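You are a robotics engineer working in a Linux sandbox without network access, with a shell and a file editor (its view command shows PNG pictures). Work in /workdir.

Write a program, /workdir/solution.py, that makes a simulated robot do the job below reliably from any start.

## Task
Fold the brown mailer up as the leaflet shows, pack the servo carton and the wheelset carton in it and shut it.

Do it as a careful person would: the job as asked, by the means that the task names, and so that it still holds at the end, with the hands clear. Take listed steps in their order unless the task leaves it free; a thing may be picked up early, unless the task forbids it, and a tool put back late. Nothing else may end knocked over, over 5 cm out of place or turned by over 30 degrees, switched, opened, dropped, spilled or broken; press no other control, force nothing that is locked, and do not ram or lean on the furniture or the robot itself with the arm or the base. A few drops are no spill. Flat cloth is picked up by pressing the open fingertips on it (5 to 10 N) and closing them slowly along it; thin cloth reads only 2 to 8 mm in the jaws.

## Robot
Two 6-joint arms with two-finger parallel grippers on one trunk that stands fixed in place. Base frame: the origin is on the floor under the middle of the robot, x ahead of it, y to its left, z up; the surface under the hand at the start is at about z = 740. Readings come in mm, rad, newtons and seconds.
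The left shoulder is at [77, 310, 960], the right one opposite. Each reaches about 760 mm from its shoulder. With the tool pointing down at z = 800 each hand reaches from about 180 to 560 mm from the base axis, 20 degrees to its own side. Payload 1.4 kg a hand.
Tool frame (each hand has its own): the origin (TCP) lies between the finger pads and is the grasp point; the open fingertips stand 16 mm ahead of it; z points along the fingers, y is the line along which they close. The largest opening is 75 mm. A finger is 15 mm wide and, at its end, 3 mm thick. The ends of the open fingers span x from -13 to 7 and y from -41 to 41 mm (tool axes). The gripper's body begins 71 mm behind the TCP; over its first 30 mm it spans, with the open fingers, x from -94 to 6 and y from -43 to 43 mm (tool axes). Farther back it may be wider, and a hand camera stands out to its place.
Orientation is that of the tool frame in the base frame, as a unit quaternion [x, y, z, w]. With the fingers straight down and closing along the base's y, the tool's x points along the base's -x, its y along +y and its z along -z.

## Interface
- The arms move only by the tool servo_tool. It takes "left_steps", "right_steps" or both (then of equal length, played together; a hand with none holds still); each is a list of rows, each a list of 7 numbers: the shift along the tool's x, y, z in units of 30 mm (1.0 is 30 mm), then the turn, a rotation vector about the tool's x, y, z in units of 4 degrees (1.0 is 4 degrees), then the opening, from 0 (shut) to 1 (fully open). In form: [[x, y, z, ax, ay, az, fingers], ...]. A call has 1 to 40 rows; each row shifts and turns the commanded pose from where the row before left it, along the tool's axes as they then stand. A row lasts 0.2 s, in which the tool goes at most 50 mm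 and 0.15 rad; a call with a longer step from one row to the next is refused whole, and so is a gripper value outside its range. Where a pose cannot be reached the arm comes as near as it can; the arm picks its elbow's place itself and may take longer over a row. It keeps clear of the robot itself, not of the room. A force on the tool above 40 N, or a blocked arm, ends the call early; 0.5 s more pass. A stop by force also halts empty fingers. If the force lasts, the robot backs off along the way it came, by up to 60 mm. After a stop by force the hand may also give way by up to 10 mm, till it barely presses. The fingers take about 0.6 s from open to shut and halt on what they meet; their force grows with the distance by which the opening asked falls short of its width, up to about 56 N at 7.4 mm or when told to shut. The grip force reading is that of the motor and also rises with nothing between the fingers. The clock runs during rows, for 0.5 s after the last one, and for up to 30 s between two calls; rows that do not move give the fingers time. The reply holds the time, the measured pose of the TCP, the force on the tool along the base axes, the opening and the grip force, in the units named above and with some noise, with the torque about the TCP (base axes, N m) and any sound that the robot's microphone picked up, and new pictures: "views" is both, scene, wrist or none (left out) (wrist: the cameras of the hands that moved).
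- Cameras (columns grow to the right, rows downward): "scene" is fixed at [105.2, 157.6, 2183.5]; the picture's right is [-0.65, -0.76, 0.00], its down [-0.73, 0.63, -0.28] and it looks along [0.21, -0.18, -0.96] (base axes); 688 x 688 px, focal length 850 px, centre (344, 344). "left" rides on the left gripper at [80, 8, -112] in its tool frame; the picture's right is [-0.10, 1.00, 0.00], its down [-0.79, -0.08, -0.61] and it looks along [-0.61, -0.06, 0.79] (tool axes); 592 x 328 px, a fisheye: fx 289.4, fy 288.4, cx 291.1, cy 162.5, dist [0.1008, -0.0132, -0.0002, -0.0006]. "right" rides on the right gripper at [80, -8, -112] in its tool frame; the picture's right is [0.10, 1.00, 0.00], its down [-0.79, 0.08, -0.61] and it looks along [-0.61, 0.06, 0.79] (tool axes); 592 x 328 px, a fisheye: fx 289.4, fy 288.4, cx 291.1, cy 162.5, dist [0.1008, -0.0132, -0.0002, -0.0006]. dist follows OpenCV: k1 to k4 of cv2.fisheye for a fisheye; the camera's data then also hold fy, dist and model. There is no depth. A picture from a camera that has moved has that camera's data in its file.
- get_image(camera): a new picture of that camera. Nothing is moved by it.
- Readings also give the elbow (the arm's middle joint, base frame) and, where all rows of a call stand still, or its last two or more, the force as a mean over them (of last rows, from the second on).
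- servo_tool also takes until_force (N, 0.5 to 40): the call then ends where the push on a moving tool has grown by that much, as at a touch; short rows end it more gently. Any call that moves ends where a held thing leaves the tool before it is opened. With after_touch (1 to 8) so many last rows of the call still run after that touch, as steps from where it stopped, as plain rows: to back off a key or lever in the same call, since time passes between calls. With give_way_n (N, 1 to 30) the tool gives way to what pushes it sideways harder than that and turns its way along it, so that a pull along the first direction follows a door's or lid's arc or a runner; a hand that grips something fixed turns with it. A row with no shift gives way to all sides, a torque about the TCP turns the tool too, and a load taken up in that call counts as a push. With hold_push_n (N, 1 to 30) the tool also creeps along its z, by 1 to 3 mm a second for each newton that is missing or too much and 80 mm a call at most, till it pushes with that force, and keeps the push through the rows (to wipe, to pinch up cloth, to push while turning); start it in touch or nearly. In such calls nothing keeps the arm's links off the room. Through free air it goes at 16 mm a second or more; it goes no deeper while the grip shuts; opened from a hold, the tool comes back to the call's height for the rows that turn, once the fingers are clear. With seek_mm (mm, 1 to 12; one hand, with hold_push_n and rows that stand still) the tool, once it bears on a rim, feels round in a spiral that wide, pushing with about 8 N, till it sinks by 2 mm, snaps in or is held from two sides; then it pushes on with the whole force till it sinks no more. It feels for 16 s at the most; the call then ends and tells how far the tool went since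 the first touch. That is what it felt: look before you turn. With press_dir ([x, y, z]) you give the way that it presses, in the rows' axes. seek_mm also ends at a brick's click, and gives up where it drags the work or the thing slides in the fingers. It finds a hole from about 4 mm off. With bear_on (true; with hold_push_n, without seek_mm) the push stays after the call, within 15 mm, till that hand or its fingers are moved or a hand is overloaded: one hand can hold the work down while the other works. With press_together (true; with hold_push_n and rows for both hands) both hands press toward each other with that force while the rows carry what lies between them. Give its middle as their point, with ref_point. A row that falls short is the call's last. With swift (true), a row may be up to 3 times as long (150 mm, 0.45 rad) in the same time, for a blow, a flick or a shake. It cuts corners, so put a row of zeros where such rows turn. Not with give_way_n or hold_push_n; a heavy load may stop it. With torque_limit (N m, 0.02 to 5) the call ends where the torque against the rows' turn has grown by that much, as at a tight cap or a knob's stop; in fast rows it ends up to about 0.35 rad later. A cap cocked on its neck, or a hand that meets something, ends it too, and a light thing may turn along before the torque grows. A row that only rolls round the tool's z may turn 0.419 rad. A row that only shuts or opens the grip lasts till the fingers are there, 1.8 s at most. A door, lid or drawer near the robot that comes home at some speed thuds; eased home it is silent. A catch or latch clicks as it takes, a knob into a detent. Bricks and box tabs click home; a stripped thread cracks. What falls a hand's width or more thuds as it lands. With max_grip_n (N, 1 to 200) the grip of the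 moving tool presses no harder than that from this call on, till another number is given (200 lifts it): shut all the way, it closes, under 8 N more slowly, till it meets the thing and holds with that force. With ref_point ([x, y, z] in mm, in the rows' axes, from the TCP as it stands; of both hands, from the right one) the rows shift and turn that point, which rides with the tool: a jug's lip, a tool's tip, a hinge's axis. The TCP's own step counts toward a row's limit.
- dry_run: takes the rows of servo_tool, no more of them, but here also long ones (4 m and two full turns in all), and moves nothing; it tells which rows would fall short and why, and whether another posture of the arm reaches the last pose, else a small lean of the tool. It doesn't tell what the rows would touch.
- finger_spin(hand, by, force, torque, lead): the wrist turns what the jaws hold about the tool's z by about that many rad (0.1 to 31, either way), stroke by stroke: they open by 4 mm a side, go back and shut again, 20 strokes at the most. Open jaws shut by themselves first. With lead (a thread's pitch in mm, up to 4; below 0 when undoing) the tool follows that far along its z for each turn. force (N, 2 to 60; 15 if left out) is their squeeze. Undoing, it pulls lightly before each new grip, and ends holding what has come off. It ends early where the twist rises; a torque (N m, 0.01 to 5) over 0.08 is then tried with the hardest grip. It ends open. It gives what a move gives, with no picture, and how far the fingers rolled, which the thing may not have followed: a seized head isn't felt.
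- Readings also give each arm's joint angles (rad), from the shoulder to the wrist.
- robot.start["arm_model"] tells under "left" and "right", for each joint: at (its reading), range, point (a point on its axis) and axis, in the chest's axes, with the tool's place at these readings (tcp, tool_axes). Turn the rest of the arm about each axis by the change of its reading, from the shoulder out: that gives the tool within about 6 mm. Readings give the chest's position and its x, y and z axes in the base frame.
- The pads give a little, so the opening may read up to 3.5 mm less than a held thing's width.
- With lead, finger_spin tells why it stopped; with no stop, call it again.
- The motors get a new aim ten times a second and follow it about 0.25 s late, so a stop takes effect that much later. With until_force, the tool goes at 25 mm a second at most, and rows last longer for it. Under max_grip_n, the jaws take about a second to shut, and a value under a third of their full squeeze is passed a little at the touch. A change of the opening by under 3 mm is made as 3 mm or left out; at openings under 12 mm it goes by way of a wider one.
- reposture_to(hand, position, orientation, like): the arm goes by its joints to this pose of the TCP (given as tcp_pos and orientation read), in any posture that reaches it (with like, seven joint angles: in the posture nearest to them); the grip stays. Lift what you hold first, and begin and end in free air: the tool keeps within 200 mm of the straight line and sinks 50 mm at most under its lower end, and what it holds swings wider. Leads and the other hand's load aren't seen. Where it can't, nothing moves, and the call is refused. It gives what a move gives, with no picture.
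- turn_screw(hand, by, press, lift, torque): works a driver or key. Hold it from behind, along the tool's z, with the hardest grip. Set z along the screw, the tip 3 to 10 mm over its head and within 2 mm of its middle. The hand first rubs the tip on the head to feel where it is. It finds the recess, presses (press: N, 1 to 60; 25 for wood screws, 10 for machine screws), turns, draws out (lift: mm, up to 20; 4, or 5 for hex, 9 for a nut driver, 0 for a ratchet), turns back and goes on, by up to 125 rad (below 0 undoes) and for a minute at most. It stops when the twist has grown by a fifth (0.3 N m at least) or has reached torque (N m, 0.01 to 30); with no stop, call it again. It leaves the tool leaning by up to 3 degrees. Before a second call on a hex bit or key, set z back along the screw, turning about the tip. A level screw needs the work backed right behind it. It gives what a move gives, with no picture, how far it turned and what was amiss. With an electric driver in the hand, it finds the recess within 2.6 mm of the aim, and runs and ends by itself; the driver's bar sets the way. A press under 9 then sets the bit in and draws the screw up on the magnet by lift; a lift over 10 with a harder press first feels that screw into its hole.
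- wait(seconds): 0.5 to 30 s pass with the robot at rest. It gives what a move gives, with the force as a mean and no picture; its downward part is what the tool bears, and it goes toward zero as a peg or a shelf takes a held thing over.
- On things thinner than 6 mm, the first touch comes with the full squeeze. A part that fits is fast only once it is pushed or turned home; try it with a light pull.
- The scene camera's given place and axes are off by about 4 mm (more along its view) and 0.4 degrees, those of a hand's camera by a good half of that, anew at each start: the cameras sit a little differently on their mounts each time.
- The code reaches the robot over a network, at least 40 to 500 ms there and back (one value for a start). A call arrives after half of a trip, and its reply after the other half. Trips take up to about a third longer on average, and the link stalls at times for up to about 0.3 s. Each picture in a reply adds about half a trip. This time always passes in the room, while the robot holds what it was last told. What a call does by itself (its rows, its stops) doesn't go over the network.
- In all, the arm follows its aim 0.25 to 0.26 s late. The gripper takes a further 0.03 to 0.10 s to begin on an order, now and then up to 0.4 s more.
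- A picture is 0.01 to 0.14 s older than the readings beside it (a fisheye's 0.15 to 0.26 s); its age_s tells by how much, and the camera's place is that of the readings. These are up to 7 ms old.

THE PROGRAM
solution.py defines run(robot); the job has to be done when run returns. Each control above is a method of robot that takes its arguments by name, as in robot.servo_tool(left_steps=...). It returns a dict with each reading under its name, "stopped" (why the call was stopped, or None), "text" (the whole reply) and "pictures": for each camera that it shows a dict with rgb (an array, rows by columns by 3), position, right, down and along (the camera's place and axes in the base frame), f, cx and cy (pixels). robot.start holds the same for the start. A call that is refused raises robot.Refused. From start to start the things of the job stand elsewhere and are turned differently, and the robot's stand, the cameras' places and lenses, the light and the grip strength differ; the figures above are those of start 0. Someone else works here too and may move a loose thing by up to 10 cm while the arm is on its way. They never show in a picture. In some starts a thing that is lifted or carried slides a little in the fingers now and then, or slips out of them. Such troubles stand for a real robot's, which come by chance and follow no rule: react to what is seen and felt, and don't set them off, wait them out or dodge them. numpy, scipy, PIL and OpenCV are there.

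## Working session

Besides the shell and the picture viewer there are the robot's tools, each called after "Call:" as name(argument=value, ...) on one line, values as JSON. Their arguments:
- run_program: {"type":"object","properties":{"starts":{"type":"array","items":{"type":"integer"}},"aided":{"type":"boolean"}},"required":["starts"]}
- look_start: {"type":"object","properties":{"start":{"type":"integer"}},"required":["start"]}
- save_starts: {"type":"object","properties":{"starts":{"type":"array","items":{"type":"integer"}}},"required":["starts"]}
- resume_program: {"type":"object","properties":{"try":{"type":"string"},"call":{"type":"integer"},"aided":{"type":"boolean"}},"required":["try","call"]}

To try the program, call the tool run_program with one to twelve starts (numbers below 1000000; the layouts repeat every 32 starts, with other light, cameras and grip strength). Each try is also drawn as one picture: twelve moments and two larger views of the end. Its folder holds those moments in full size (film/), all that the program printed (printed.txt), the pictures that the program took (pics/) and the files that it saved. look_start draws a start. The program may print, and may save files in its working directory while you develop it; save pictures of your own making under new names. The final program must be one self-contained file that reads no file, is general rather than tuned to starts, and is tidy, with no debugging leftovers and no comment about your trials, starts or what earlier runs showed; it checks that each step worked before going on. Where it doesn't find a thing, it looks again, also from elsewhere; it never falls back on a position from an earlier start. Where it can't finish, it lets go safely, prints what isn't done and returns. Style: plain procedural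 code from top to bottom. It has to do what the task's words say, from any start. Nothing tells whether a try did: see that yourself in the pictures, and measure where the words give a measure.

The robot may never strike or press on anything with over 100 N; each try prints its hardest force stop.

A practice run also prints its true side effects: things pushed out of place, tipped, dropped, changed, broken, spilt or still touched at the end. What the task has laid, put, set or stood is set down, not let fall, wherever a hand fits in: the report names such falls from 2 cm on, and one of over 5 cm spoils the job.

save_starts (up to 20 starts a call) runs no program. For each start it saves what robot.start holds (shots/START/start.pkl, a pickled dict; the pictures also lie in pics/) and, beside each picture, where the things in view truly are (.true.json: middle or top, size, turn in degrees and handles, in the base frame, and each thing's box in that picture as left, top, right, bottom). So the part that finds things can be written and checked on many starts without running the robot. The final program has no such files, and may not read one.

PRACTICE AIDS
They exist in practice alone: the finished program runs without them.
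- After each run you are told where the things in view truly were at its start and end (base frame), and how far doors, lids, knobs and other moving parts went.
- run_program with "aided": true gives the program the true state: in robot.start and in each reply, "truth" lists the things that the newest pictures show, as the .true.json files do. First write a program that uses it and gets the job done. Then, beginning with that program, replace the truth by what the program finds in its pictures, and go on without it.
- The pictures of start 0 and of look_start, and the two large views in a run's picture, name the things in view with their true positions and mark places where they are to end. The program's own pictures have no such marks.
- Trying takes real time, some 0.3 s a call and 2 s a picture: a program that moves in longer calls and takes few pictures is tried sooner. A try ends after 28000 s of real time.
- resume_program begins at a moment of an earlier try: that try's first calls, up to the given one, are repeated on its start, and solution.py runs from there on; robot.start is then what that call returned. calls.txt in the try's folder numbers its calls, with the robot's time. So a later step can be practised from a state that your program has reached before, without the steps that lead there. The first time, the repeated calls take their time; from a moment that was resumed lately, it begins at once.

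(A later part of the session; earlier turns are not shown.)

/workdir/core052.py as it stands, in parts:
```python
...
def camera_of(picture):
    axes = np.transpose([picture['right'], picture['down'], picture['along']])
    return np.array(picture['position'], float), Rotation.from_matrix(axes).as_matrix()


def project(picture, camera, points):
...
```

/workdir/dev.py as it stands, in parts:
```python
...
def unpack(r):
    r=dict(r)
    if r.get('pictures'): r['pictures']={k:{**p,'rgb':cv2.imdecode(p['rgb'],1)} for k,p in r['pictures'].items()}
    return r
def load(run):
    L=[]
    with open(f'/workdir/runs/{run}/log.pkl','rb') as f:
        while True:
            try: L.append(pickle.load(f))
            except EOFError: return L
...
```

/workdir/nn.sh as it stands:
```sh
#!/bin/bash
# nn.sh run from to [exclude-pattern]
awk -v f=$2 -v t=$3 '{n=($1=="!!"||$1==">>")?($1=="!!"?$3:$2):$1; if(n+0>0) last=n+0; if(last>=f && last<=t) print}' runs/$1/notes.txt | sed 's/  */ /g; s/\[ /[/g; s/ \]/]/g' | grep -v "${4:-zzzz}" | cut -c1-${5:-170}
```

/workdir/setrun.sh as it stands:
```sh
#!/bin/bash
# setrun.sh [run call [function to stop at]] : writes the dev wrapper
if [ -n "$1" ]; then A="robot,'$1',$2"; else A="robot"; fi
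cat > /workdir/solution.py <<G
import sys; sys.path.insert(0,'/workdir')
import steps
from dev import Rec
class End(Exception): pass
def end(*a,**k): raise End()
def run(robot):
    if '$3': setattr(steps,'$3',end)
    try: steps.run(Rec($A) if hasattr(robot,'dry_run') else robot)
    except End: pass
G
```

```bash
cd /workdir && ./nn.sh 055_start19 236 310 "zzzz" 200 | tail -50; ./setrun.sh; cat solution.py
```

```text
239 ~ LWT=67 LIW=113
239 522 palm 8 w 9.3 gf 18.7 lean 50.3 F 18 l [29.7 81.8 22.] f [3.7 -0.7 -9.1]
240 ~ BW=82
240 524 palm 14 w 9.3 gf 18.4 lean 50.1 F 24 l [28.8 82. 20.8] f [3.3 -0.3 -12.1]
241 ~ LWT=69 LIW=111
241 526 palm 20 w 9.3 gf 18.1 lean 48.8 F 26 l [23.4 85.2 12.9] f [2.4 0.3 -14.3]
242 ~ LWT=70 LIW=110
242 529 palm 26 w 9.3 gf 18.0 lean 48.6 F 32 l [22.5 85.7 10.8] f [1.8 0.7 -17.2]
243 ~ LWT=72 LIW=108
243 533 palm 2 w 9.3 gf 18.0 lean 50.5 F 14 l [30.6 83.9 22.4] f [3.6 -1.2 -6.1]
244 536 palm 14 w 9.3 gf 18.4 lean 50.2 F 25 l [29.4 83.8 20.] f [2.6 -0.3 -11.6]
245 ~ LWT=78 LIW=102
245 539 palm 26 w 9.3 gf 18.0 lean 48.8 F 31 l [22.4 85.3 10.6] f [3. 0.5 -18.8]
 >> 246 ['heard: click, click']
247 ~ LWT=80 LIW=100 BW=87
248 ~ LWT=79
255 look [423.2 -2.8 -2.3] err [-1.8 4.2 -0.3] wrong 0 [1299, 276, 177] bw=88 | LBE=89.5 LFE=89.5 LIW=100.4 LOW=89.7 LWT=78.9 RBE=89.4 RFE=87.9
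262 ~ L=4
262 572 pinched 2.7 l [-51.9 51.5 46.8] f [0.4 -0.9 -1.4]
268 look [424.8 1.2 0.8] err [-3.2 4.2 0.8] wrong 17 [] | BW=88.1 FW=90.5 LBE=89.5 LFE=89.5 LIW=100.4 LOW=89.7 LWT=78.8 lid=4.2 RBE=89.4 RFE=87.9
272 587 18 polar 34 43 short [-5.8 -18.3 -5.] lead [-4.1 -12.8 -3.5] give [-0. -1.3 -0.3]
273 588 37 polar 23 39 short [-1.8 2.7 0.8] lead [-5.4 -10.9 -2.9] give [-0.4 -1.2 -0.4]
274 589 56 polar 42 39 short [-2.4 2.6 -0.8] lead [-6. -9.1 -3.5] give [-0.4 -1. 0.6]
275 591 75 polar 59 35 short [2.1 2.8 0.9] lead [-4.6 -7.2 -2.9] give [-0.1 -1. 1.]
276 592 93 polar 78 33 short [3.6 1.9 1.4] lead [-2. -5.8 -1.9] give [-0.4 -0.9 0.9]
277 ~ RFE=108
277 594 112 polar 99 35 short [1.1 1.5 1.] lead [-1.2 -4.8 -1.2] give [-0.6 -0.7 0.9]
278 ~ RFE=129
278 595 131 polar 121 35 short [0.7 -0.2 2.7] lead [-0.7 -4.9 0.7] give [-0.8 -0.5 0.9]
279 ~ RFE=139 BW=88
279 596 150 polar 131 34 short [3.4 4.8 2.4] lead [1.6 -1.6 2.4] give [-0.8 -0.2 0.8]
280 ~ RFE=148
280 603 flap polar 141 32 r [-34.1 60.2 21.7] f [-0.5 -2.9 -0.6]
281 ~ RFE=88
285 612 19 polar 24 36 short [-1.1 -9. -4.5] lead [-0.8 -6.3 -3.2] give [-0. -0. 0.]
286 613 38 polar 33 35 short [0.2 -2.2 4.7] lead [-0.6 -7.9 0.2] give [0. 0. 0.]
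287 614 58 polar 52 41 short [-5.4 -1.5 -2.7] lead [-4.4 -8.9 -1.7] give [-0. -0. 0.]
288 616 77 polar 63 37 short [-0.5 3.2 0.1] lead [-4.7 -6.6 -1.6] give [-0. 0. 0.]
289 ~ RBE=92
289 617 96 polar 85 34 short [1.6 1.3 4.] lead [-3.6 -5.7 1.2] give [0. 0. 0.]
290 ~ RBE=111
290 619 116 polar 102 34 short [2.5 2.1 -1.2] lead [-1.9 -4.3 0.3] give [-0. 0. 0.]
291 ~ RBE=138
291 620 135 polar 124 34 short [1.9 1. -1.9] lead [-0.6 -3.6 -1.] give [0.5 -0.1 -0.2]
292 ~ RBE=161
292 622 155 polar 144 36 short [-0.3 0.8 -0.1] lead [-0.8 -3. -1.1] give [0.4 -0.3 -0.2]
293 ~ RBE=164
293 629 flap polar 146 36 r [34.5 55.4 23.] f [0.4 1.3 1.4]
294 ~ RBE=98
296 look [423.8 0.4 1.] err [-2.2 4.4 0.] wrong 0 [499] | BW=88.3 FW=89.9 LBE=89.5 LFE=89.5 LIW=100.4 LOW=89.7 LWT=78.8 lid=4.2 RFE=88.0
import sys; sys.path.insert(0,'/workdir')
import steps
from dev import Rec
class End(Exception): pass
def end(*a,**k): raise End()
def run(robot):
    if '': setattr(steps,'',end)
    try: steps.run(Rec(robot) if hasattr(robot,'dry_run') else robot)
    except End: pass
```

Call:
run_program(starts=[2,13,11,18,21,29], aided=true)

```text
start 2: the program ran to its end; ended at 1079 s after 573 calls; force stops 0; side effects: none; picture: runs/056_start2/film.png
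truly, at the start (base frame, mm): brown mailer middle [355.0, 48.0, 741.0], turned -126.0 degrees; servo carton middle [379.0, 344.0, 750.0], turned -70.0 degrees; brown mailer inside top [359.0, 45.0, 743.0], turned -126.0 degrees; wheelset carton middle [441.0, -266.0, 749.0], turned 87.0 degrees; brown mailer right back ear middle [360.0, -90.0, 741.0], turned to 0.0 degrees (shut 90.0, open 0.0); brown mailer right outer wall middle [284.0, -50.0, 741.0], turned to -0.0 degrees (shut 90.0, open 0.0); brown mailer right wall top middle [263.0, -79.0, 741.0], turned to 0.0 degrees (shut 90.0, open 0.0); brown mailer right inner wall middle [243.0, -108.0, 741.0], turned to 0.0 degrees (shut 90.0, open 0.0); brown mailer back wall middle [426.0, -3.0, 741.0], turned to -0.0 degrees (shut 90.0, open 0.0); brown mailer right lid wing middle [435.0, -135.0, 741.0], turned to 0.0 degrees (shut 90.0, open 0.0); brown mailer right front ear middle [223.0, 9.0, 741.0], turned to -0.0 degrees (shut 90.0, open 0.0); brown mailer lid middle [494.0, -53.0, 741.0], turned to -0.0 degrees (shut 90.0, open 0.0); brown mailer front wall middle [286.0, 98.0, 741.0], turned to 0.0 degrees (shut 90.0, open 0.0); brown mailer left back ear middle [488.0, 86.0, 741.0], turned to 0.0 degrees (shut 90.0, open 0.0); brown mailer tuck flap middle [560.0, -101.0, 741.0], turned to -0.0 degrees (shut 90.0, open 0.0); brown mailer left outer wall middle [426.0, 146.0, 741.0], turned to -0.0 degrees (shut 90.0, open 0.0)
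truly, at the end (base frame, mm): brown mailer middle [415.0, -12.0, 741.0], turned -91.0 degrees; servo carton middle [418.0, 15.0, 753.0], turned 0.0 degrees; brown mailer right wall top middle [414.0, -97.0, 807.0], turned to 79.3 degrees (shut 90.0, open 0.0); brown mailer right outer wall middle [414.0, -100.0, 774.0], turned to 89.7 degrees (shut 90.0, open 0.0); brown mailer right inner wall middle [414.0, -93.0, 776.0], turned to 99.9 degrees (shut 90.0, open 0.0); brown mailer right lid wing middle [416.0, -87.0, 780.0], turned to 94.2 degrees (shut 90.0, open 0.0); brown mailer left wall top middle [416.0, 73.0, 807.0], turned to 89.0 degrees (shut 90.0, open 0.0); brown mailer right back ear middle [444.0, -97.0, 772.0], turned to 89.5 degrees (shut 90.0, open 0.0); brown mailer left outer wall middle [416.0, 77.0, 774.0], turned to 89.6 degrees (shut 90.0, open 0.0); brown mailer left inner wall middle [416.0, 69.0, 775.0], turned to 90.4 degrees (shut 90.0, open 0.0); brown mailer left lid wing middle [418.0, 64.0, 780.0], turned to 92.2 degrees (shut 90.0, open 0.0)
truly, parts that move: brown mailer right back ear turns from 90 (shut) to 0 (open) degrees: 0 at the start, -0.9 to 154.7 on the way, 89.5 at the end; brown mailer right outer wall turns from 90 (shut) to 0 (open) degrees: -0 at the start, -0 to 89.7 on the way, 89.7 at the end; brown mailer right wall top turns from 90 (shut) to 0 (open) degrees: 0 at the start, 0 to 79.6 on the way, 79.3 at the end; brown mailer right inner wall turns from 90 (shut) to 0 (open) degrees: 0 at the start, 0 to 126.4 on the way, 99.9 at the end; brown mailer back wall turns from 90 (shut) to 0 (open) degrees: -0 at the start, -0 to 138.3 on the way, 91 at the end; brown mailer right lid wing turns from 90 (shut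) to 0 (open) degrees: 0 at the start, -0.6 to 160 on the way, 94.2 at the end; brown mailer right front ear turns from 90 (shut) to 0 (open) degrees: -0 at the start, -6.5 to 157.4 on the way, 92.3 at the end; brown mailer lid turns from 90 (shut) to 0 (open) degrees: -0 at the start, -11.6 to 91.5 on the way, 91.5 at the end
Done: the mailer is folded, packed and shut.

start 13: the program ran to its end; ended at 1204 s after 645 calls; force stops 0; side effects: none; picture: runs/056_start13/film.png
truly, at the start (base frame, mm): brown mailer middle [443.0, -55.0, 741.0], turned 119.0 degrees; servo carton middle [435.0, 250.0, 750.0], turned 133.0 degrees; brown mailer inside top [440.0, -57.0, 743.0], turned 119.0 degrees; wheelset carton middle [513.0, -416.0, 749.0], turned -15.0 degrees; brown mailer right wall top middle [366.0, 81.0, 741.0], turned to 0.0 degrees (shut 90.0, open 0.0); brown mailer right inner wall middle [349.0, 112.0, 741.0], turned to 0.0 degrees (shut 90.0, open 0.0); brown mailer right outer wall middle [384.0, 50.0, 741.0], turned to -0.0 degrees (shut 90.0, open 0.0); brown mailer right back ear middle [316.0, -3.0, 741.0], turned to 0.0 degrees (shut 90.0, open 0.0); brown mailer right front ear middle [464.0, 81.0, 741.0], turned to -0.0 degrees (shut 90.0, open 0.0); brown mailer right lid wing middle [244.0, -52.0, 741.0], turned to 0.0 degrees (shut 90.0, open 0.0); brown mailer lid middle [294.0, -140.0, 741.0], turned to -0.0 degrees (shut 90.0, open 0.0); brown mailer tuck flap middle [223.0, -180.0, 741.0], turned to -0.0 degrees (shut 90.0, open 0.0); brown mailer left lid wing middle [344.0, -228.0, 741.0], turned to 0.0 degrees (shut 90.0, open 0.0); brown mailer back wall middle [368.0, -98.0, 741.0], turned to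 -0.0 degrees (shut 90.0, open 0.0); brown mailer left back ear middle [423.0, -192.0, 741.0], turned to 0.0 degrees (shut 90.0, open 0.0); brown mailer front wall middle [518.0, -13.0, 741.0], turned to 0.0 degrees (shut 90.0, open 0.0)
truly, at the end (base frame, mm): brown mailer middle [428.0, 2.0, 741.0], turned -89.0 degrees; servo carton middle [427.0, 27.0, 753.0], turned -177.0 degrees; brown mailer right wall top middle [430.0, -83.0, 807.0], turned to 78.9 degrees (shut 90.0, open 0.0); brown mailer right outer wall middle [430.0, -87.0, 774.0], turned to 89.7 degrees (shut 90.0, open 0.0); brown mailer right lid wing middle [428.0, -75.0, 790.0], turned to 91.2 degrees (shut 90.0, open 0.0); brown mailer left wall top middle [427.0, 87.0, 806.0], turned to 90.9 degrees (shut 90.0, open 0.0); brown mailer right inner wall middle [430.0, -80.0, 776.0], turned to 100.4 degrees (shut 90.0, open 0.0); brown mailer left outer wall middle [427.0, 90.0, 774.0], turned to 89.6 degrees (shut 90.0, open 0.0); brown mailer right back ear middle [460.0, -83.0, 772.0], turned to 89.5 degrees (shut 90.0, open 0.0); brown mailer left lid wing middle [425.0, 77.0, 790.0], turned to 93.9 degrees (shut 90.0, open 0.0)
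truly, parts that move: brown mailer right wall top turns from 90 (shut) to 0 (open) degrees: 0 at the start, 0 to 80.6 on the way, 78.9 at the end; brown mailer right inner wall turns from 90 (shut) to 0 (open) degrees: 0 at the start, 0 to 112.2 on the way, 100.4 at the end; brown mailer right outer wall turns from 90 (shut) to 0 (open) degrees: -0 at the start, -0 to 90.4 on the way, 89.7 at the end; brown mailer right back ear turns from 90 (shut) to 0 (open) degrees: 0 at the start, -0.8 to 145.5 on the way, 89.5 at the end; brown mailer right front ear turns from 90 (shut) to 0 (open) degrees: -0 at the start, -6.4 to 146.1 on the way, 89.5 at the end; brown mailer right lid wing turns from 90 (shut) to 0 (open) degrees: 0 at the start, -10.3 to 164.1 on the way, 91.2 at the end; brown mailer lid turns from 90 (shut) to 0 (open) degrees: -0 at the start, -9.6 to 91.5 on the way, 81.5 at the end; brown mailer tuck flap turns from 90 (shut) to 0 (open) degrees: -0 at the start, -1.5 to 139.4 on the way, 97 at the end
Done: the mailer is folded, packed and shut.

start 11: the program ran to its end; ended at 1145 s after 525 calls; force stops 0; side effects: none; picture: runs/056_start11/film.png
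truly, at the start (base frame, mm): brown mailer middle [433.0, -39.0, 741.0], turned -14.0 degrees; servo carton middle [476.0, 360.0, 750.0], turned 80.0 degrees; brown mailer inside top [434.0, -35.0, 743.0], turned -14.0 degrees; wheelset carton middle [469.0, -250.0, 749.0], turned -152.0 degrees; brown mailer left back ear middle [349.0, 70.0, 741.0], turned to 0.0 degrees (shut 90.0, open 0.0); brown mailer left lid wing middle [378.0, 152.0, 741.0], turned to 0.0 degrees (shut 90.0, open 0.0); brown mailer left wall top middle [282.0, 0.0, 741.0], turned to -0.0 degrees (shut 90.0, open 0.0); brown mailer left outer wall middle [316.0, -9.0, 741.0], turned to -0.0 degrees (shut 90.0, open 0.0); brown mailer left inner wall middle [247.0, 9.0, 741.0], turned to -0.0 degrees (shut 90.0, open 0.0); brown mailer back wall middle [455.0, 45.0, 741.0], turned to -0.0 degrees (shut 90.0, open 0.0); brown mailer lid middle [476.0, 127.0, 741.0], turned to -0.0 degrees (shut 90.0, open 0.0); brown mailer tuck flap middle [497.0, 205.0, 741.0], turned to -0.0 degrees (shut 90.0, open 0.0); brown mailer left front ear middle [307.0, -94.0, 741.0], turned to -0.0 degrees (shut 90.0, open 0.0); brown mailer front wall middle [412.0, -123.0, 741.0], turned to 0.0 degrees (shut 90.0, open 0.0); brown mailer right lid wing middle [574.0, 102.0, 741.0], turned to 0.0 degrees (shut 90.0, open 0.0); brown mailer right back ear middle [560.0, 16.0, 741.0], turned to 0.0 degrees (shut 90.0, open 0.0)
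truly, at the end (base frame, mm): brown mailer middle [418.0, -10.0, 742.0], turned -91.0 degrees; servo carton middle [418.0, 19.0, 753.0], turned 1.0 degrees; brown mailer right wall top middle [416.0, -96.0, 807.0], turned to 87.7 degrees (shut 90.0, open 0.0); brown mailer left wall top middle [419.0, 75.0, 806.0], turned to 95.0 degrees (shut 90.0, open 0.0); brown mailer right outer wall middle [416.0, -99.0, 774.0], turned to 89.6 degrees (shut 90.0, open 0.0); brown mailer left outer wall middle [419.0, 78.0, 774.0], turned to 89.6 degrees (shut 90.0, open 0.0); brown mailer right inner wall middle [417.0, -92.0, 775.0], turned to 91.7 degrees (shut 90.0, open 0.0); brown mailer right lid wing middle [418.0, -86.0, 780.0], turned to 93.1 degrees (shut 90.0, open 0.0); brown mailer left inner wall middle [419.0, 72.0, 774.0], turned to 85.3 degrees (shut 90.0, open 0.0); brown mailer left lid wing middle [420.0, 65.0, 780.0], turned to 93.8 degrees (shut 90.0, open 0.0); brown mailer right back ear middle [446.0, -96.0, 772.0], turned to 89.5 degrees (shut 90.0, open 0.0)
truly, parts that move: brown mailer left back ear turns from 90 (shut) to 0 (open) degrees: 0 at the start, -0.9 to 158.2 on the way, 89.5 at the end; brown mailer left lid wing turns from 90 (shut) to 0 (open) degrees: 0 at the start, 0 to 158.6 on the way, 93.8 at the end; brown mailer left wall top turns from 90 (shut) to 0 (open) degrees: -0 at the start, -0 to 95 on the way, 95 at the end; brown mailer left outer wall turns from 90 (shut) to 0 (open) degrees: -0 at the start, -0 to 90.4 on the way, 89.6 at the end; brown mailer left inner wall turns from 90 (shut) to 0 (open) degrees: -0 at the start, -0 to 117.1 on the way, 85.3 at the end; brown mailer back wall turns from 90 (shut) to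 0 (open) degrees: -0 at the start, -0 to 138.4 on the way, 91 at the end; brown mailer lid turns from 90 (shut) to 0 (open) degrees: -0 at the start, -8.4 to 91.5 on the way, 91.4 at the end; brown mailer tuck flap turns from 90 (shut) to 0 (open) degrees: -0 at the start, -1.5 to 123.8 on the way, 88.2 at the end
Done: the mailer is folded, packed and shut.

start 18: the program ran to its end; ended at 762 s after 371 calls; force stops 0; side effects: none; picture: runs/056_start18/film.png
truly, at the start (base frame, mm): brown mailer middle [473.0, -92.0, 741.0], turned -16.0 degrees; servo carton middle [474.0, 339.0, 750.0], turned -72.0 degrees; brown mailer inside top [475.0, -88.0, 743.0], turned -16.0 degrees; wheelset carton middle [429.0, -286.0, 749.0], turned -13.0 degrees; brown mailer left front ear middle [346.0, -144.0, 741.0], turned to -0.0 degrees (shut 90.0, open 0.0); brown mailer front wall middle [450.0, -175.0, 741.0], turned to 0.0 degrees (shut 90.0, open 0.0); brown mailer left outer wall middle [357.0, -59.0, 741.0], turned to -0.0 degrees (shut 90.0, open 0.0); brown mailer left wall top middle [323.0, -49.0, 741.0], turned to -0.0 degrees (shut 90.0, open 0.0); brown mailer left inner wall middle [289.0, -40.0, 741.0], turned to -0.0 degrees (shut 90.0, open 0.0); brown mailer right front ear middle [555.0, -204.0, 741.0], turned to -0.0 degrees (shut 90.0, open 0.0); brown mailer left back ear middle [392.0, 19.0, 741.0], turned to 0.0 degrees (shut 90.0, open 0.0); brown mailer back wall middle [497.0, -9.0, 741.0], turned to -0.0 degrees (shut 90.0, open 0.0); brown mailer right outer wall middle [590.0, -125.0, 741.0], turned to -0.0 degrees (shut 90.0, open 0.0); brown mailer right wall top middle [624.0, -135.0, 741.0], turned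 to 0.0 degrees (shut 90.0, open 0.0); brown mailer right back ear middle [601.0, -40.0, 741.0], turned to 0.0 degrees (shut 90.0, open 0.0); brown mailer left lid wing middle [423.0, 100.0, 741.0], turned to 0.0 degrees (shut 90.0, open 0.0)
truly, at the end (base frame, mm): brown mailer middle [427.0, 0.0, 741.0], turned -88.0 degrees; servo carton middle [428.0, 26.0, 753.0], turned 3.0 degrees; brown mailer inside top [431.0, 0.0, 743.0], turned -88.0 degrees; wheelset carton middle [397.0, -404.0, 749.0], turned -1.0 degrees; brown mailer left lid wing middle [479.0, 103.0, 859.0], turned to 1.3 degrees (shut 90.0, open 0.0); brown mailer left wall top middle [424.0, 85.0, 807.0], turned to 83.6 degrees (shut 90.0, open 0.0); brown mailer right lid wing middle [488.0, -98.0, 859.0], turned to -0.4 degrees (shut 90.0, open 0.0); brown mailer right wall top middle [431.0, -85.0, 807.0], turned to 88.6 degrees (shut 90.0, open 0.0); brown mailer left outer wall middle [424.0, 89.0, 774.0], turned to 89.6 degrees (shut 90.0, open 0.0); brown mailer left inner wall middle [424.0, 82.0, 775.0], turned to 95.7 degrees (shut 90.0, open 0.0); brown mailer right outer wall middle [431.0, -88.0, 774.0], turned to 89.6 degrees (shut 90.0, open 0.0); brown mailer right inner wall middle [431.0, -81.0, 775.0], turned to 90.8 degrees (shut 90.0, open 0.0)
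truly, parts that move: brown mailer left front ear turns from 90 (shut) to 0 (open) degrees: -0 at the start, -7.8 to 147.9 on the way, 89.5 at the end; brown mailer front wall turns from 90 (shut) to 0 (open) degrees: 0 at the start, 0 to 138.7 on the way, 90.4 at the end; brown mailer left outer wall turns from 90 (shut) to 0 (open) degrees: -0 at the start, -0 to 90.4 on the way, 89.6 at the end; brown mailer left wall top turns from 90 (shut) to 0 (open) degrees: -0 at the start, -0 to 84.8 on the way, 83.6 at the end; brown mailer left inner wall turns from 90 (shut) to 0 (open) degrees: -0 at the start, -0 to 113.2 on the way, 95.7 at the end; brown mailer right front ear turns from 90 (shut) to 0 (open) degrees: -0 at the start, -7.8 to 151.6 on the way, 89.5 at the end; brown mailer left back ear turns from 90 (shut) to 0 (open) degrees: 0 at the start, -0.9 to 154 on the way, 89.5 at the end; brown mailer back wall turns from 90 (shut) to 0 (open) degrees: -0 at the start, -0 to 138.2 on the way, 89.4 at the end
Stopped, because the servo carton is nowhere to be seen. Not done: the servo carton is not packed; the wheelset carton is not packed; the lid is not shut.

start 21: the program ran to its end; ended at 1004 s after 577 calls; force stops 0; side effects: swap box on the floor; swap servo on the floor; picture: runs/056_start21/film.png
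truly, at the start (base frame, mm): brown mailer middle [475.0, -112.0, 741.0], turned 19.0 degrees; servo carton middle [486.0, 265.0, 750.0], turned 43.0 degrees; brown mailer inside top [473.0, -108.0, 743.0], turned 19.0 degrees; wheelset carton middle [519.0, -386.0, 749.0], turned -109.0 degrees; brown mailer left front ear middle [400.0, -228.0, 741.0], turned to -0.0 degrees (shut 90.0, open 0.0); brown mailer left wall top middle [327.0, -164.0, 741.0], turned to 0.0 degrees (shut 90.0, open 0.0); brown mailer left outer wall middle [360.0, -152.0, 741.0], turned to -0.0 degrees (shut 90.0, open 0.0); brown mailer left inner wall middle [293.0, -175.0, 741.0], turned to 0.0 degrees (shut 90.0, open 0.0); brown mailer front wall middle [503.0, -193.0, 741.0], turned to 0.0 degrees (shut 90.0, open 0.0); brown mailer left lid wing middle [323.0, 16.0, 741.0], turned to 0.0 degrees (shut 90.0, open 0.0); brown mailer tuck flap middle [391.0, 126.0, 741.0], turned to -0.0 degrees (shut 90.0, open 0.0); brown mailer left back ear middle [344.0, -68.0, 741.0], turned to 0.0 degrees (shut 90.0, open 0.0); brown mailer lid middle [418.0, 50.0, 741.0], turned to -0.0 degrees (shut 90.0, open 0.0); brown mailer back wall middle [446.0, -30.0, 741.0], turned to -0.0 degrees (shut 90.0, open 0.0); brown mailer right front ear middle [605.0, -156.0, 741.0], turned to -0.0 degrees (shut 90.0, open 0.0); brown mailer right lid wing middle [513.0, 83.0, 741.0], turned to 0.0 degrees (shut 90.0, open 0.0)
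truly, at the end (base frame, mm): brown mailer middle [870.0, -854.0, 55.0], turned 152.0 degrees; servo carton middle [565.0, -930.0, 10.0], turned 10.0 degrees; wheelset carton middle [403.0, -395.0, 749.0], turned 180.0 degrees
truly, parts that move: brown mailer left front ear turns from 90 (shut) to 0 (open) degrees: -0 at the start, -1.9 to 148.9 on the way, 89.5 at the end; brown mailer left wall top turns from 90 (shut) to 0 (open) degrees: 0 at the start, 0 to 82.7 on the way, 79.1 at the end; brown mailer left outer wall turns from 90 (shut) to 0 (open) degrees: -0 at the start, -0 to 90.4 on the way, 89.7 at the end; brown mailer left inner wall turns from 90 (shut) to 0 (open) degrees: 0 at the start, 0 to 121.7 on the way, 100.2 at the end; brown mailer front wall turns from 90 (shut) to 0 (open) degrees: 0 at the start, -0.1 to 135.4 on the way, 89.5 at the end; brown mailer left lid wing turns from 90 (shut) to 0 (open) degrees: 0 at the start, -2 to 7.6 on the way, -1.3 at the end; brown mailer tuck flap turns from 90 (shut) to 0 (open) degrees: -0 at the start, -0.1 to 1.3 on the way, -0.1 at the end; brown mailer left back ear turns from 90 (shut) to 0 (open) degrees: 0 at the start, -2.7 to 151.3 on the way, 89.5 at the end
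Stopped, because the wheelset carton is not in the box. Not done: the wheelset carton is not packed; the lid is not shut.

start 29: the program ran to its end; ended at 973 s after 473 calls; force stops 0; side effects: none; picture: runs/056_start29/film.png
truly, at the start (base frame, mm): brown mailer middle [346.0, 86.0, 741.0], turned -59.0 degrees; servo carton middle [350.0, 422.0, 750.0], turned 166.0 degrees; brown mailer inside top [349.0, 88.0, 743.0], turned -59.0 degrees; wheelset carton middle [372.0, -293.0, 749.0], turned -167.0 degrees; brown mailer right front ear middle [328.0, -51.0, 741.0], turned to -0.0 degrees (shut 90.0, open 0.0); brown mailer right outer wall middle [408.0, -18.0, 741.0], turned to -0.0 degrees (shut 90.0, open 0.0); brown mailer right wall top middle [426.0, -48.0, 741.0], turned to 0.0 degrees (shut 90.0, open 0.0); brown mailer left back ear middle [363.0, 223.0, 741.0], turned to 0.0 degrees (shut 90.0, open 0.0); brown mailer right inner wall middle [444.0, -79.0, 741.0], turned to 0.0 degrees (shut 90.0, open 0.0); brown mailer front wall middle [272.0, 42.0, 741.0], turned to 0.0 degrees (shut 90.0, open 0.0); brown mailer left lid wing middle [441.0, 261.0, 741.0], turned to 0.0 degrees (shut 90.0, open 0.0); brown mailer left wall top middle [265.0, 221.0, 741.0], turned to 0.0 degrees (shut 90.0, open 0.0); brown mailer left inner wall middle [247.0, 251.0, 741.0], turned to 0.0 degrees (shut 90.0, open 0.0); brown mailer left outer wall middle [283.0, 190.0, 741.0], turned to -0.0 degrees (shut 90.0, open 0.0); brown mailer right back ear middle [474.0, 37.0, 741.0], turned to 0.0 degrees (shut 90.0, open 0.0); brown mailer back wall middle [420.0, 131.0, 741.0], turned to -0.0 degrees (shut 90.0, open 0.0)
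truly, at the end (base frame, mm): brown mailer middle [417.0, 2.0, 741.0], turned -88.0 degrees; servo carton middle [415.0, 28.0, 753.0], turned -177.0 degrees; brown mailer inside top [421.0, 2.0, 743.0], turned -88.0 degrees; wheelset carton middle [423.0, -24.0, 752.0], turned -178.0 degrees; brown mailer left wall top middle [414.0, 87.0, 807.0], turned to 79.1 degrees (shut 90.0, open 0.0); brown mailer left lid wing middle [446.0, 78.0, 859.0], turned to 94.3 degrees (shut 90.0, open 0.0); brown mailer right lid wing middle [475.0, -97.0, 859.0], turned to 0.6 degrees (shut 90.0, open 0.0); brown mailer right wall top middle [420.0, -84.0, 807.0], turned to 87.5 degrees (shut 90.0, open 0.0); brown mailer left outer wall middle [414.0, 90.0, 774.0], turned to 89.7 degrees (shut 90.0, open 0.0); brown mailer left inner wall middle [414.0, 83.0, 776.0], turned to 100.2 degrees (shut 90.0, open 0.0); brown mailer right outer wall middle [420.0, -87.0, 774.0], turned to 89.6 degrees (shut 90.0, open 0.0); brown mailer right inner wall middle [420.0, -80.0, 775.0], turned to 91.8 degrees (shut 90.0, open 0.0); brown mailer right back ear middle [450.0, -82.0, 773.0], turned to 89.5 degrees (shut 90.0, open 0.0)
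truly, parts that move: brown mailer right front ear turns from 90 (shut) to 0 (open) degrees: -0 at the start, -5 to 151.3 on the way, 89.5 at the end; brown mailer right outer wall turns from 90 (shut) to 0 (open) degrees: -0 at the start, -0 to 90.4 on the way, 89.6 at the end; brown mailer right wall top turns from 90 (shut) to 0 (open) degrees: 0 at the start, -0.2 to 98.8 on the way, 87.5 at the end; brown mailer left back ear turns from 90 (shut) to 0 (open) degrees: 0 at the start, -0.9 to 156.6 on the way, 89.5 at the end; brown mailer right inner wall turns from 90 (shut) to 0 (open) degrees: 0 at the start, 0 to 107.7 on the way, 91.8 at the end; brown mailer front wall turns from 90 (shut) to 0 (open) degrees: 0 at the start, 0 to 137.3 on the way, 90.1 at the end; brown mailer left lid wing turns from 90 (shut) to 0 (open) degrees: 0 at the start, 0 to 159.4 on the way, 94.3 at the end; brown mailer left wall top turns from 90 (shut) to 0 (open) degrees: 0 at the start, 0 to 80.3 on the way, 79.1 at the end
Stopped, because the tuck flap does not stay bent. Not done: the lid is not shut.
```

```bash
cd /workdir && grep -n "hover\|took\|put \|packed\|regain\|!!\|>>\|STOP" runs/056_start21/notes.txt | sed 's/  */ /g' | cut -c1-170 | head -70
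```

```text
3:18 71 hover [480.5 262. 41.3] [482. 262. 43.2] MISS 25.4
4:21 78 took 42.8 12.8
5:25 83 put 42.8 l [ 510.2 -102.5 9.7] f [ 0. -1.3 -2.8]
6:31 91 hover [ 511.3 -388.7 71.7] [ 511.3 -392.3 70.7]
7:34 99 took 37.4 7.1
8:38 105 put 37.4 r [-247.1 -159.4 6.1] f [ 0.1 0.5 -0. ]
184: >> 290 ['heard: click, click']
249: >> 367 ['heard: click, click']
257:384 707 hover [400. 400. 0.] [392.8 399.5 -0.5]
258:387 716 took 0.6 0.1
259:392 724 hover [364.7 321.8 -1.2] [364.4 321.4 -1.1]
260:395 731 took 43.2 6.2
261:399 735 put 43.2 l [ -3. 392.4 9.4] f [ 1.7 0.2 -3.4]
262:404 744 hover [400. 400. 0.] [390.2 401.7 -0. ]
263:407 750 took 42.6 11.8
265:413 760 put 42.6 l [ 3.9 28.2 16.4] f [ 1. -0.9 -0.8]
267:packed [array([ 8.5, 50.4])]
268:421 771 hover [ 400. -400. 0.] [ 396.5 -400. 180. ]
269:424 778 took 37.2 7.0
271:430 788 put 37.2 r [ 4. 28.9 14.3] f [ 1. -0.7 -1.5]
273:packed [array([312.6, 597.5]), array([45.4, -5. ]), array([-149.3, 619.4])]
274:449 805 hover [425. -23.8 1.9] 0 MISS 3.9
275:455 815 hover [425.3 -23.3 181.6] [425.3 -23.3 181.6]
278:458 822 took 37.8 9.2
280:462 829 put 37.6 r [-33.7 407.3 6.4] f [ 0.5 0.5 -1.9]
281:467 838 hover [ 400. -400. 0.] 0
282:481 852 hover [ 423. -399.8 0.9] [ 423. -399.8 0.9] MISS 3.9
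283:484 859 took 37.4 7.6
285:490 869 put 37.4 r [ 2.3 28.3 7.3] f [-0.2 0. 1.3]
288:packed [array([-19.6, 135.9])]
289:501 881 hover [ 463.1 -315. -23.4] [ 467. -316.4 -23.5]
291:504 888 took 37.2 11.9
293:508 893 put 37.2 r [-57.7 -19.5 3.2] f [ 0.8 -0. -1.2]
295:513 901 hover [ 400. -400. 0.] [ 405. -398.1 0.3]
297:516 908 took 37.6 6.6
299: >> 519 ['heard: thud, thud, thud']
300:522 921 put 37.6 r [ 1.7 24.9 7.7] f [ 0.8 0.3 -0.9] MISS 11.4
302:packed [array([113.6, 898.9]), array([ 163.3, -300.1]), array([-408. , 766.4])]
303:531 934 hover [ 454. -558.6 7.3] [ 453.8 -560. 8.2] MISS 43.7
304:534 941 took 37.6 7.4
305:538 947 put 37.6 r [ 65.9 166. 3.9] f [-0.2 -0.1 1.8]
306:543 955 hover [ 400. -400. 0.] [ 393.5 -399.1 -0.4]
307:546 962 took 37.4 7.7
309: >> 549 ["right hand out of reach, approached as far as the arm can: row 4 (row 4: the arm would meet the robot's body; short by 10.0 mm and 0.0 rad)"]
310: >> 550 ["right hand out of reach, approached as far as the arm can: row 1 (row 1: the arm would meet the robot's body; short by 6.0 mm and 0.017 rad)"]
311: >> 551 ["right hand out of reach, approached as far as the arm can: row 1 (row 1: the arm would meet the robot's body; short by 38.0 mm and 0.052 rad)"]
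312:552 969 put 37.4 r [128.2 227.7 41.2] f [ 460.4 -70.4 -944.5] MISS 4.2
313: >> 555 ['right hand out of reach, approached as far as the arm can: row 7 (row 7: joint 4 at its end (1 is at the shoulder); short by 33.0 mm and 0.105 rad)']
314:regain right True [ 128.9 -213.3 30.6]
315:regained [ 120.5 -211.2 14.8]
316: >> 560 ['right hand out of reach, approached as far as the arm can: row 3 (row 3: joint 4 at its end (1 is at the shoulder); short by 12.0 mm and 0.035 rad)']
317:regain right True [ 8.1 -157.9 -13.9]
318:regained [ 5. 0.6 -0.3]
320:packed [array([ 144.4, -223.8]), array([-119.5, 750.8])]
321:566 983 hover [ 322.9 -382. -4.2] [ 319.5 -383.6 -4.1]
322:569 991 took 37.4 7.3
323:573 995 put 37.4 r [221.4 238.6 6. ] f [ 0.2 -0.1 -0.1]
324:STOP the wheelset carton is not in the box
```

View /workdir/runs/056_start21/film.png

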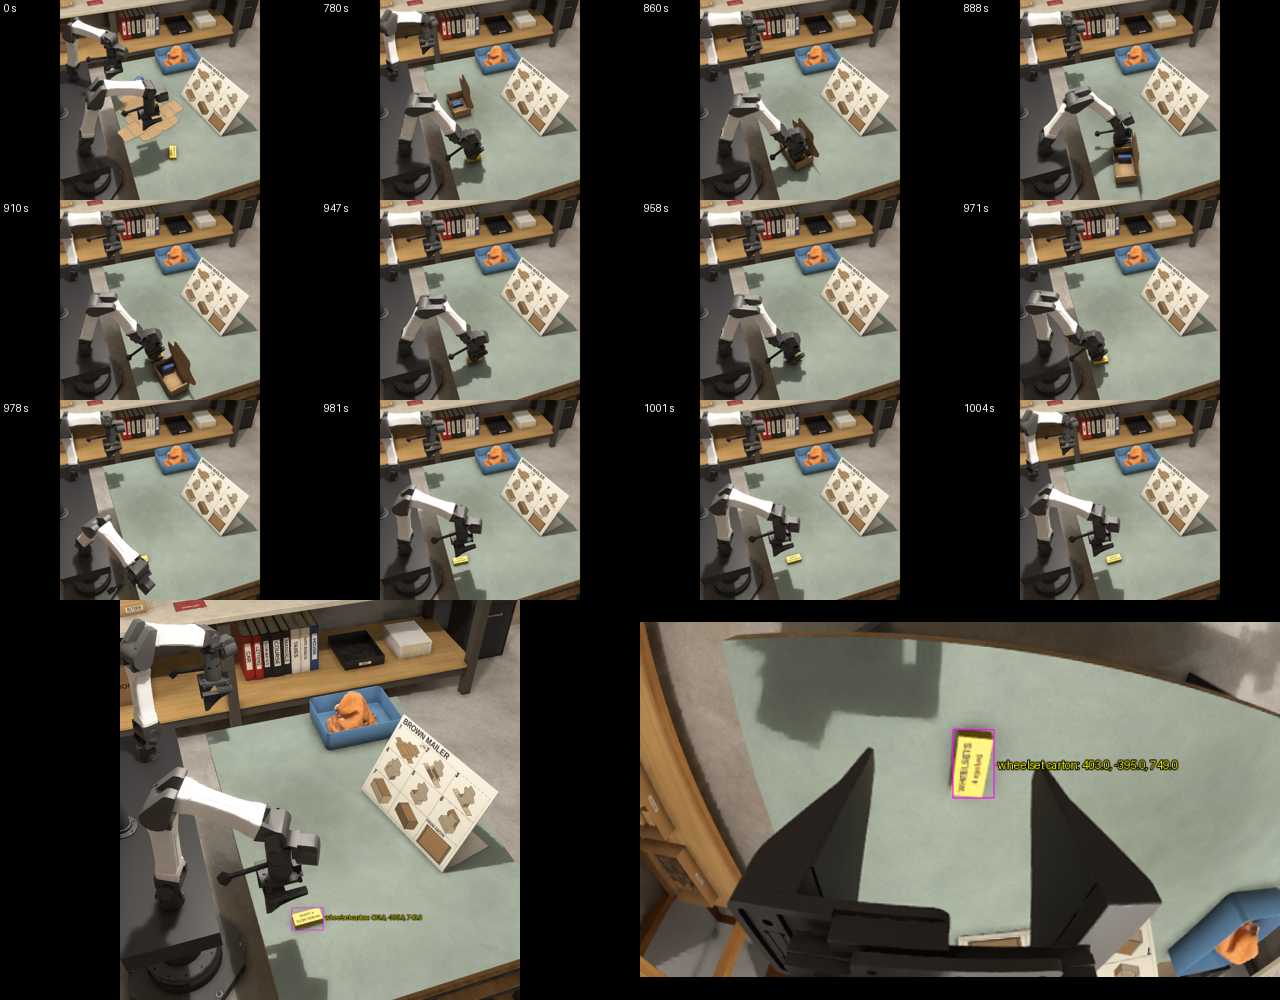

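```bash
cd /workdir && grep -n "hover\|took\|put \|packed\|regain\|!!\|STOP" runs/056_start18/notes.txt | sed 's/  */ /g' | cut -c1-170 | tail -8; cat sheet.py; cat replay.py; grep -h packed runs/05[2-6]*/notes.txt runs/049*/notes.txt | cut -c1-120
```

```text
6:35 101 hover [ 429.3 -282.1 -12.4] [ 423.2 -282.4 -12.9] MISS 5.0
7:38 110 took 37.5 7.0
8:42 116 put 37.5 r [-319.8 12.1 8.7] f [ 0. 1.2 -2.7]
212:336 711 hover [400. 400. 0.] [394.9 399. 0. ]
213:339 719 took 43.1 9.0
215:345 731 put 43.1 l [ 2.4 26.9 11.8] f [0.6 0. 0.1]
217:packed []
218:STOP the servo carton is nowhere to be seen
import sys,dev,cv2,numpy as np,core
# usage: sheet.py run first last [cams] [cols]
run=sys.argv[1];a=int(sys.argv[2]);b=int(sys.argv[3]);cams=sys.argv[4] if len(sys.argv)>4 else 'slr';cols=int(sys.argv[5]) if len(sys.argv)>5 else 4
pick=[int(x) for x in sys.argv[6].split(',')] if len(sys.argv)>6 else None
L=dev.load(run);T=[]
W=1600//cols;H=W*3//4 if 's' in cams else W*328//592
for n,(name,kw,r) in enumerate(L):
    if not a<=n<=b or (pick and n not in pick): continue
    for k,p in dev.unpack(r).get('pictures',{}).items():
        if k[0] not in cams: continue
        im=p['rgb'][...,::-1].copy()
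        if k=='scene':
            c=core.project(p,core.camera_of(p),np.array([400,0,780.]));c2=core.project(p,core.camera_of(p),np.array([500,0,780.]))
            s=W/np.linalg.norm(c2-c)/5.6; ang=np.degrees(np.arctan2(*(c2-c)[::-1]))+90
            M=cv2.getRotationMatrix2D(tuple(c),ang,s);M[:,2]+=np.array([W/2,H*.58])-c
            im=cv2.warpAffine(im,M,(W,H),flags=cv2.INTER_CUBIC)
        else:
            im=cv2.resize(im,(W,W*328//592),interpolation=cv2.INTER_AREA if W<592 else cv2.INTER_CUBIC); im=np.vstack([im,np.zeros((H-len(im),W,3),'u1')])
        im=np.uint8(255*(im/255.)**.8)
        cv2.putText(im,f'{n}{k[0]}',(3,18),0,.6,(0,0,255),2);T.append(im)
T+=[T[0]*0]*(-len(T)%cols)
cv2.imwrite('v/a.png',np.vstack([np.hstack(T[i:i+cols]) for i in range(0,len(T),cols)]))
"""Replays a logged run offline up to a call: python3 -i replay.py run call"""
import sys,os,dev,core,steps,numpy as np
class Done(Exception): pass
class End:
    start={'t':1}
    class Refused(Exception): pass
    def __getattr__(s,n):
        raise Done()
def replay(run,call,job=None):
    os.makedirs('/tmp/rp',exist_ok=True); os.chdir('/tmp/rp')
    r=dev.Rec(End(),run,call); core.set_up(r)
    try: (job or steps.job)()
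    except Done: pass
    os.chdir('/workdir')
    return r
packed [array([ 6.4, 20.8])]
packed [array([  1.2, -32.4])]
packed [array([ 8.8, 30.6])]
packed [array([  4. , -22.9])]
packed [array([ 1.6, 27.6])]
packed [array([  1.3, -24.6])]
packed [array([-2.5, 30.6])]
packed [array([ -0.8, -22.7])]
packed [array([-2.5, 30.6])]
packed [array([ -0.8, -22.7])]
packed [array([-2.5, 30.6])]
packed [array([ -0.8, -22.7])]
packed [array([ 1.6, 33.5])]
packed [array([ -3. , -21.6])]
packed [array([ 2.4, 20.7])]
packed [array([ 13.3, -39.4])]
packed []
packed [array([ 4.7, 27.3])]
packed [array([  3.6, -25.8])]
packed [array([ 8.5, 50.4])]
packed [array([312.6, 597.5]), array([45.4, -5. ]), array([-149.3,  619.4])]
packed [array([-19.6, 135.9])]
packed [array([113.6, 898.9]), array([ 163.3, -300.1]), array([-408. ,  766.4])]
packed [array([ 144.4, -223.8]), array([-119.5,  750.8])]
packed [array([ 1., 25.])]
packed [array([  6.4, -27.8])]
packed [array([-1.3, 34.1])]
packed [array([  4.3, -18.1])]
packed [array([ 3.5, 27.1])]
packed [array([ 11.2, -24.1])]
```

```bash
cd /workdir && n=$(grep -m1 "clamped" runs/056_start29/notes.txt | cut -d' ' -f1); echo $n; ./nn.sh 056_start29 $((n-6)) 999 "polar.*short\|~" 190 | head -40
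```

```text
416
411 look [422.6 -1.7 -0.1] err [-5.4 2.3 0.9] wrong 0 [] l=0 rlw=2 | FW=90.1 LBE=89.5 LIW=100.2 LLW=94.4 LOW=89.7 LWT=79.1 RBE=89.5 RIW=91.8 ROW=89.6 RWT=87.5
416 851 clamped 8.0 r [55. 56.4 116.5] f [0.1 -0.8 -0.6]
421 look [421.7 -2.5 -0.1] err [-6.3 1.5 0.9] wrong 0 [-1355] l=0 rlw=0 tf=-1 | FW=90.1 LBE=89.5 LIW=100.2 LLW=94.3 LOW=89.7 LWT=79.1 RBE=89.5 RIW=91.8 ROW=89.6 RWT=87.5
426 872 clamped 11.5 r [56.5 57. 117.1] f [0.3 -0.9 -0.6]
431 look [422.2 -2.5 0.3] err [-6.8 1.5 1.3] wrong 0 [-1293] l=1 rlw=0 tf=-3 | FW=90.1 LBE=89.5 LIW=100.2 LLW=94.3 LOW=89.7 LWT=79.1 RBE=89.5 RIW=91.8 ROW=89.6 RWT=87.5
436 893 clamped 8.6 r [57.3 57.1 116.8] f [0.3 -0.8 -0.5]
441 look [422.9 -2.8 0.7] err [-7.1 1.2 0.7] wrong 0 [-1385] l=0 rlw=1 tf=-1 | FW=90.1 LBE=89.5 LIW=100.2 LLW=94.3 LOW=89.7 LWT=79.1 RBE=89.5 RIW=91.8 ROW=89.6 RWT=87.5
446 915 clamped 2.6 r [57.2 56.8 120.] f [0.2 -0.8 -0.6]
459 944 flap polar 81 3 l [49.9 -5.1 171.5] f [-3.5 2.7 -2.8]
466 look [410.1 3.3 2.6] err [-6.9 1.3 0.6] wrong 0 [-53] l=1 rlw=2 | FW=90.1 LBE=89.5 LIW=100.2 LLW=94.3 LOW=89.7 LWT=79.1 RBE=89.5 RIW=91.8 ROW=89.6 RWT=87.5
STOP the tuck flap does not stay bent
```

```bash
cd /workdir && ./nn.sh 056_start29 446 466 "zzzz" 150 | head -40; python3 sheet.py 056_start29 412 460 s 4; cp v/a.png v/b.png; python3 - <<'E'
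import dev,cv2,numpy as np,core
T=[]
for run,ns in (('056_start18',range(346,360)),('056_start21',range(414,448))):
    L=dev.load(run)
    last=None
    for n in ns:
        if L[n][0]=='get_image' and 'scene' in L[n][2]['pictures'] and L[n-1][0]=='get_image':
            p=dev.unpack(L[n][2])['pictures']['scene']
            c=core.project(p,core.camera_of(p),np.array([430,0,780.])).astype(int)
            print(run,n,p['position'],p['f'])
            T.append(cv2.resize(p['rgb'][c[1]-80:c[1]+80,c[0]-80:c[0]+80,::-1],(400,400),interpolation=cv2.INTER_CUBIC))
cv2.imwrite('v/a.png',np.hstack(T[:4]))
E
```

```text
446 915 clamped 2.6 r [57.2 56.8 120.] f [0.2 -0.8 -0.6]
451 ~ BW=90 TF=11
451 924 15 polar -10 27 short [17.5 9.4 1.6] lead [0. 6.6 1.1] give [1.4 3.9 -1.4]
452 ~ TF=14
452 926 31 polar 11 28 short [19.1 10.4 1.4] lead [0. 13.9 2.1] give [4.9 6.7 -2.9]
453 ~ TF=28
453 927 46 polar 27 26 short [22. 8.6 1.6] lead [0. 16. 3.3] give [6.8 5.7 -2.6]
454 ~ TF=34
454 929 62 polar 36 20 short [30.6 6.3 -2.4] lead [0. 16. 1.6] give [8.2 3.8 -2.4]
455 931 77 polar 31 18 short [37. 8.6 -4.4] lead [0. 16. -1.5] give [9.5 1.6 -3.]
456 933 93 polar 35 17 short [40.1 8.2 -4.9] lead [0. 16. -4.9] give [9.3 -0.6 -3.]
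457 ~ TF=30
457 935 108 polar 39 4 short [47.2 -5.8 -4.2] lead [0. 12. -7.8] give [8.6 -3.6 -3.2]
458 ~ TF=37
458 937 124 polar 79 2 short [45.6 -10. -3.8] lead [0. 5. -8.] give [7.3 -5.7 -3.4]
459 944 flap polar 81 3 l [49.9 -5.1 171.5] f [-3.5 2.7 -2.8]
460 ~ L=-4 TF=19
462 ~ L=-1
466 look [410.1 3.3 2.6] err [-6.9 1.3 0.6] wrong 0 [-53] l=1 rlw=2 | FW=90.1 LBE=89.5 LIW=100.2 LLW=94.3 LOW=89.7 LWT=79.1 RBE=89.5 RIW=91.8 ROW=89.6
STOP the tuck flap does not stay bent
056_start18 351 [  153.5 -1240.7  1925.5] 945.1
056_start18 352 [  153.5 -1240.7  1925.5] 945.1
056_start21 419 [  171.6 -1199.2  2080.3] 945.1
056_start21 436 [  171.6 -1199.2  2080.3] 945.1
056_start21 437 [  171.6 -1199.2  2080.3] 945.1
```

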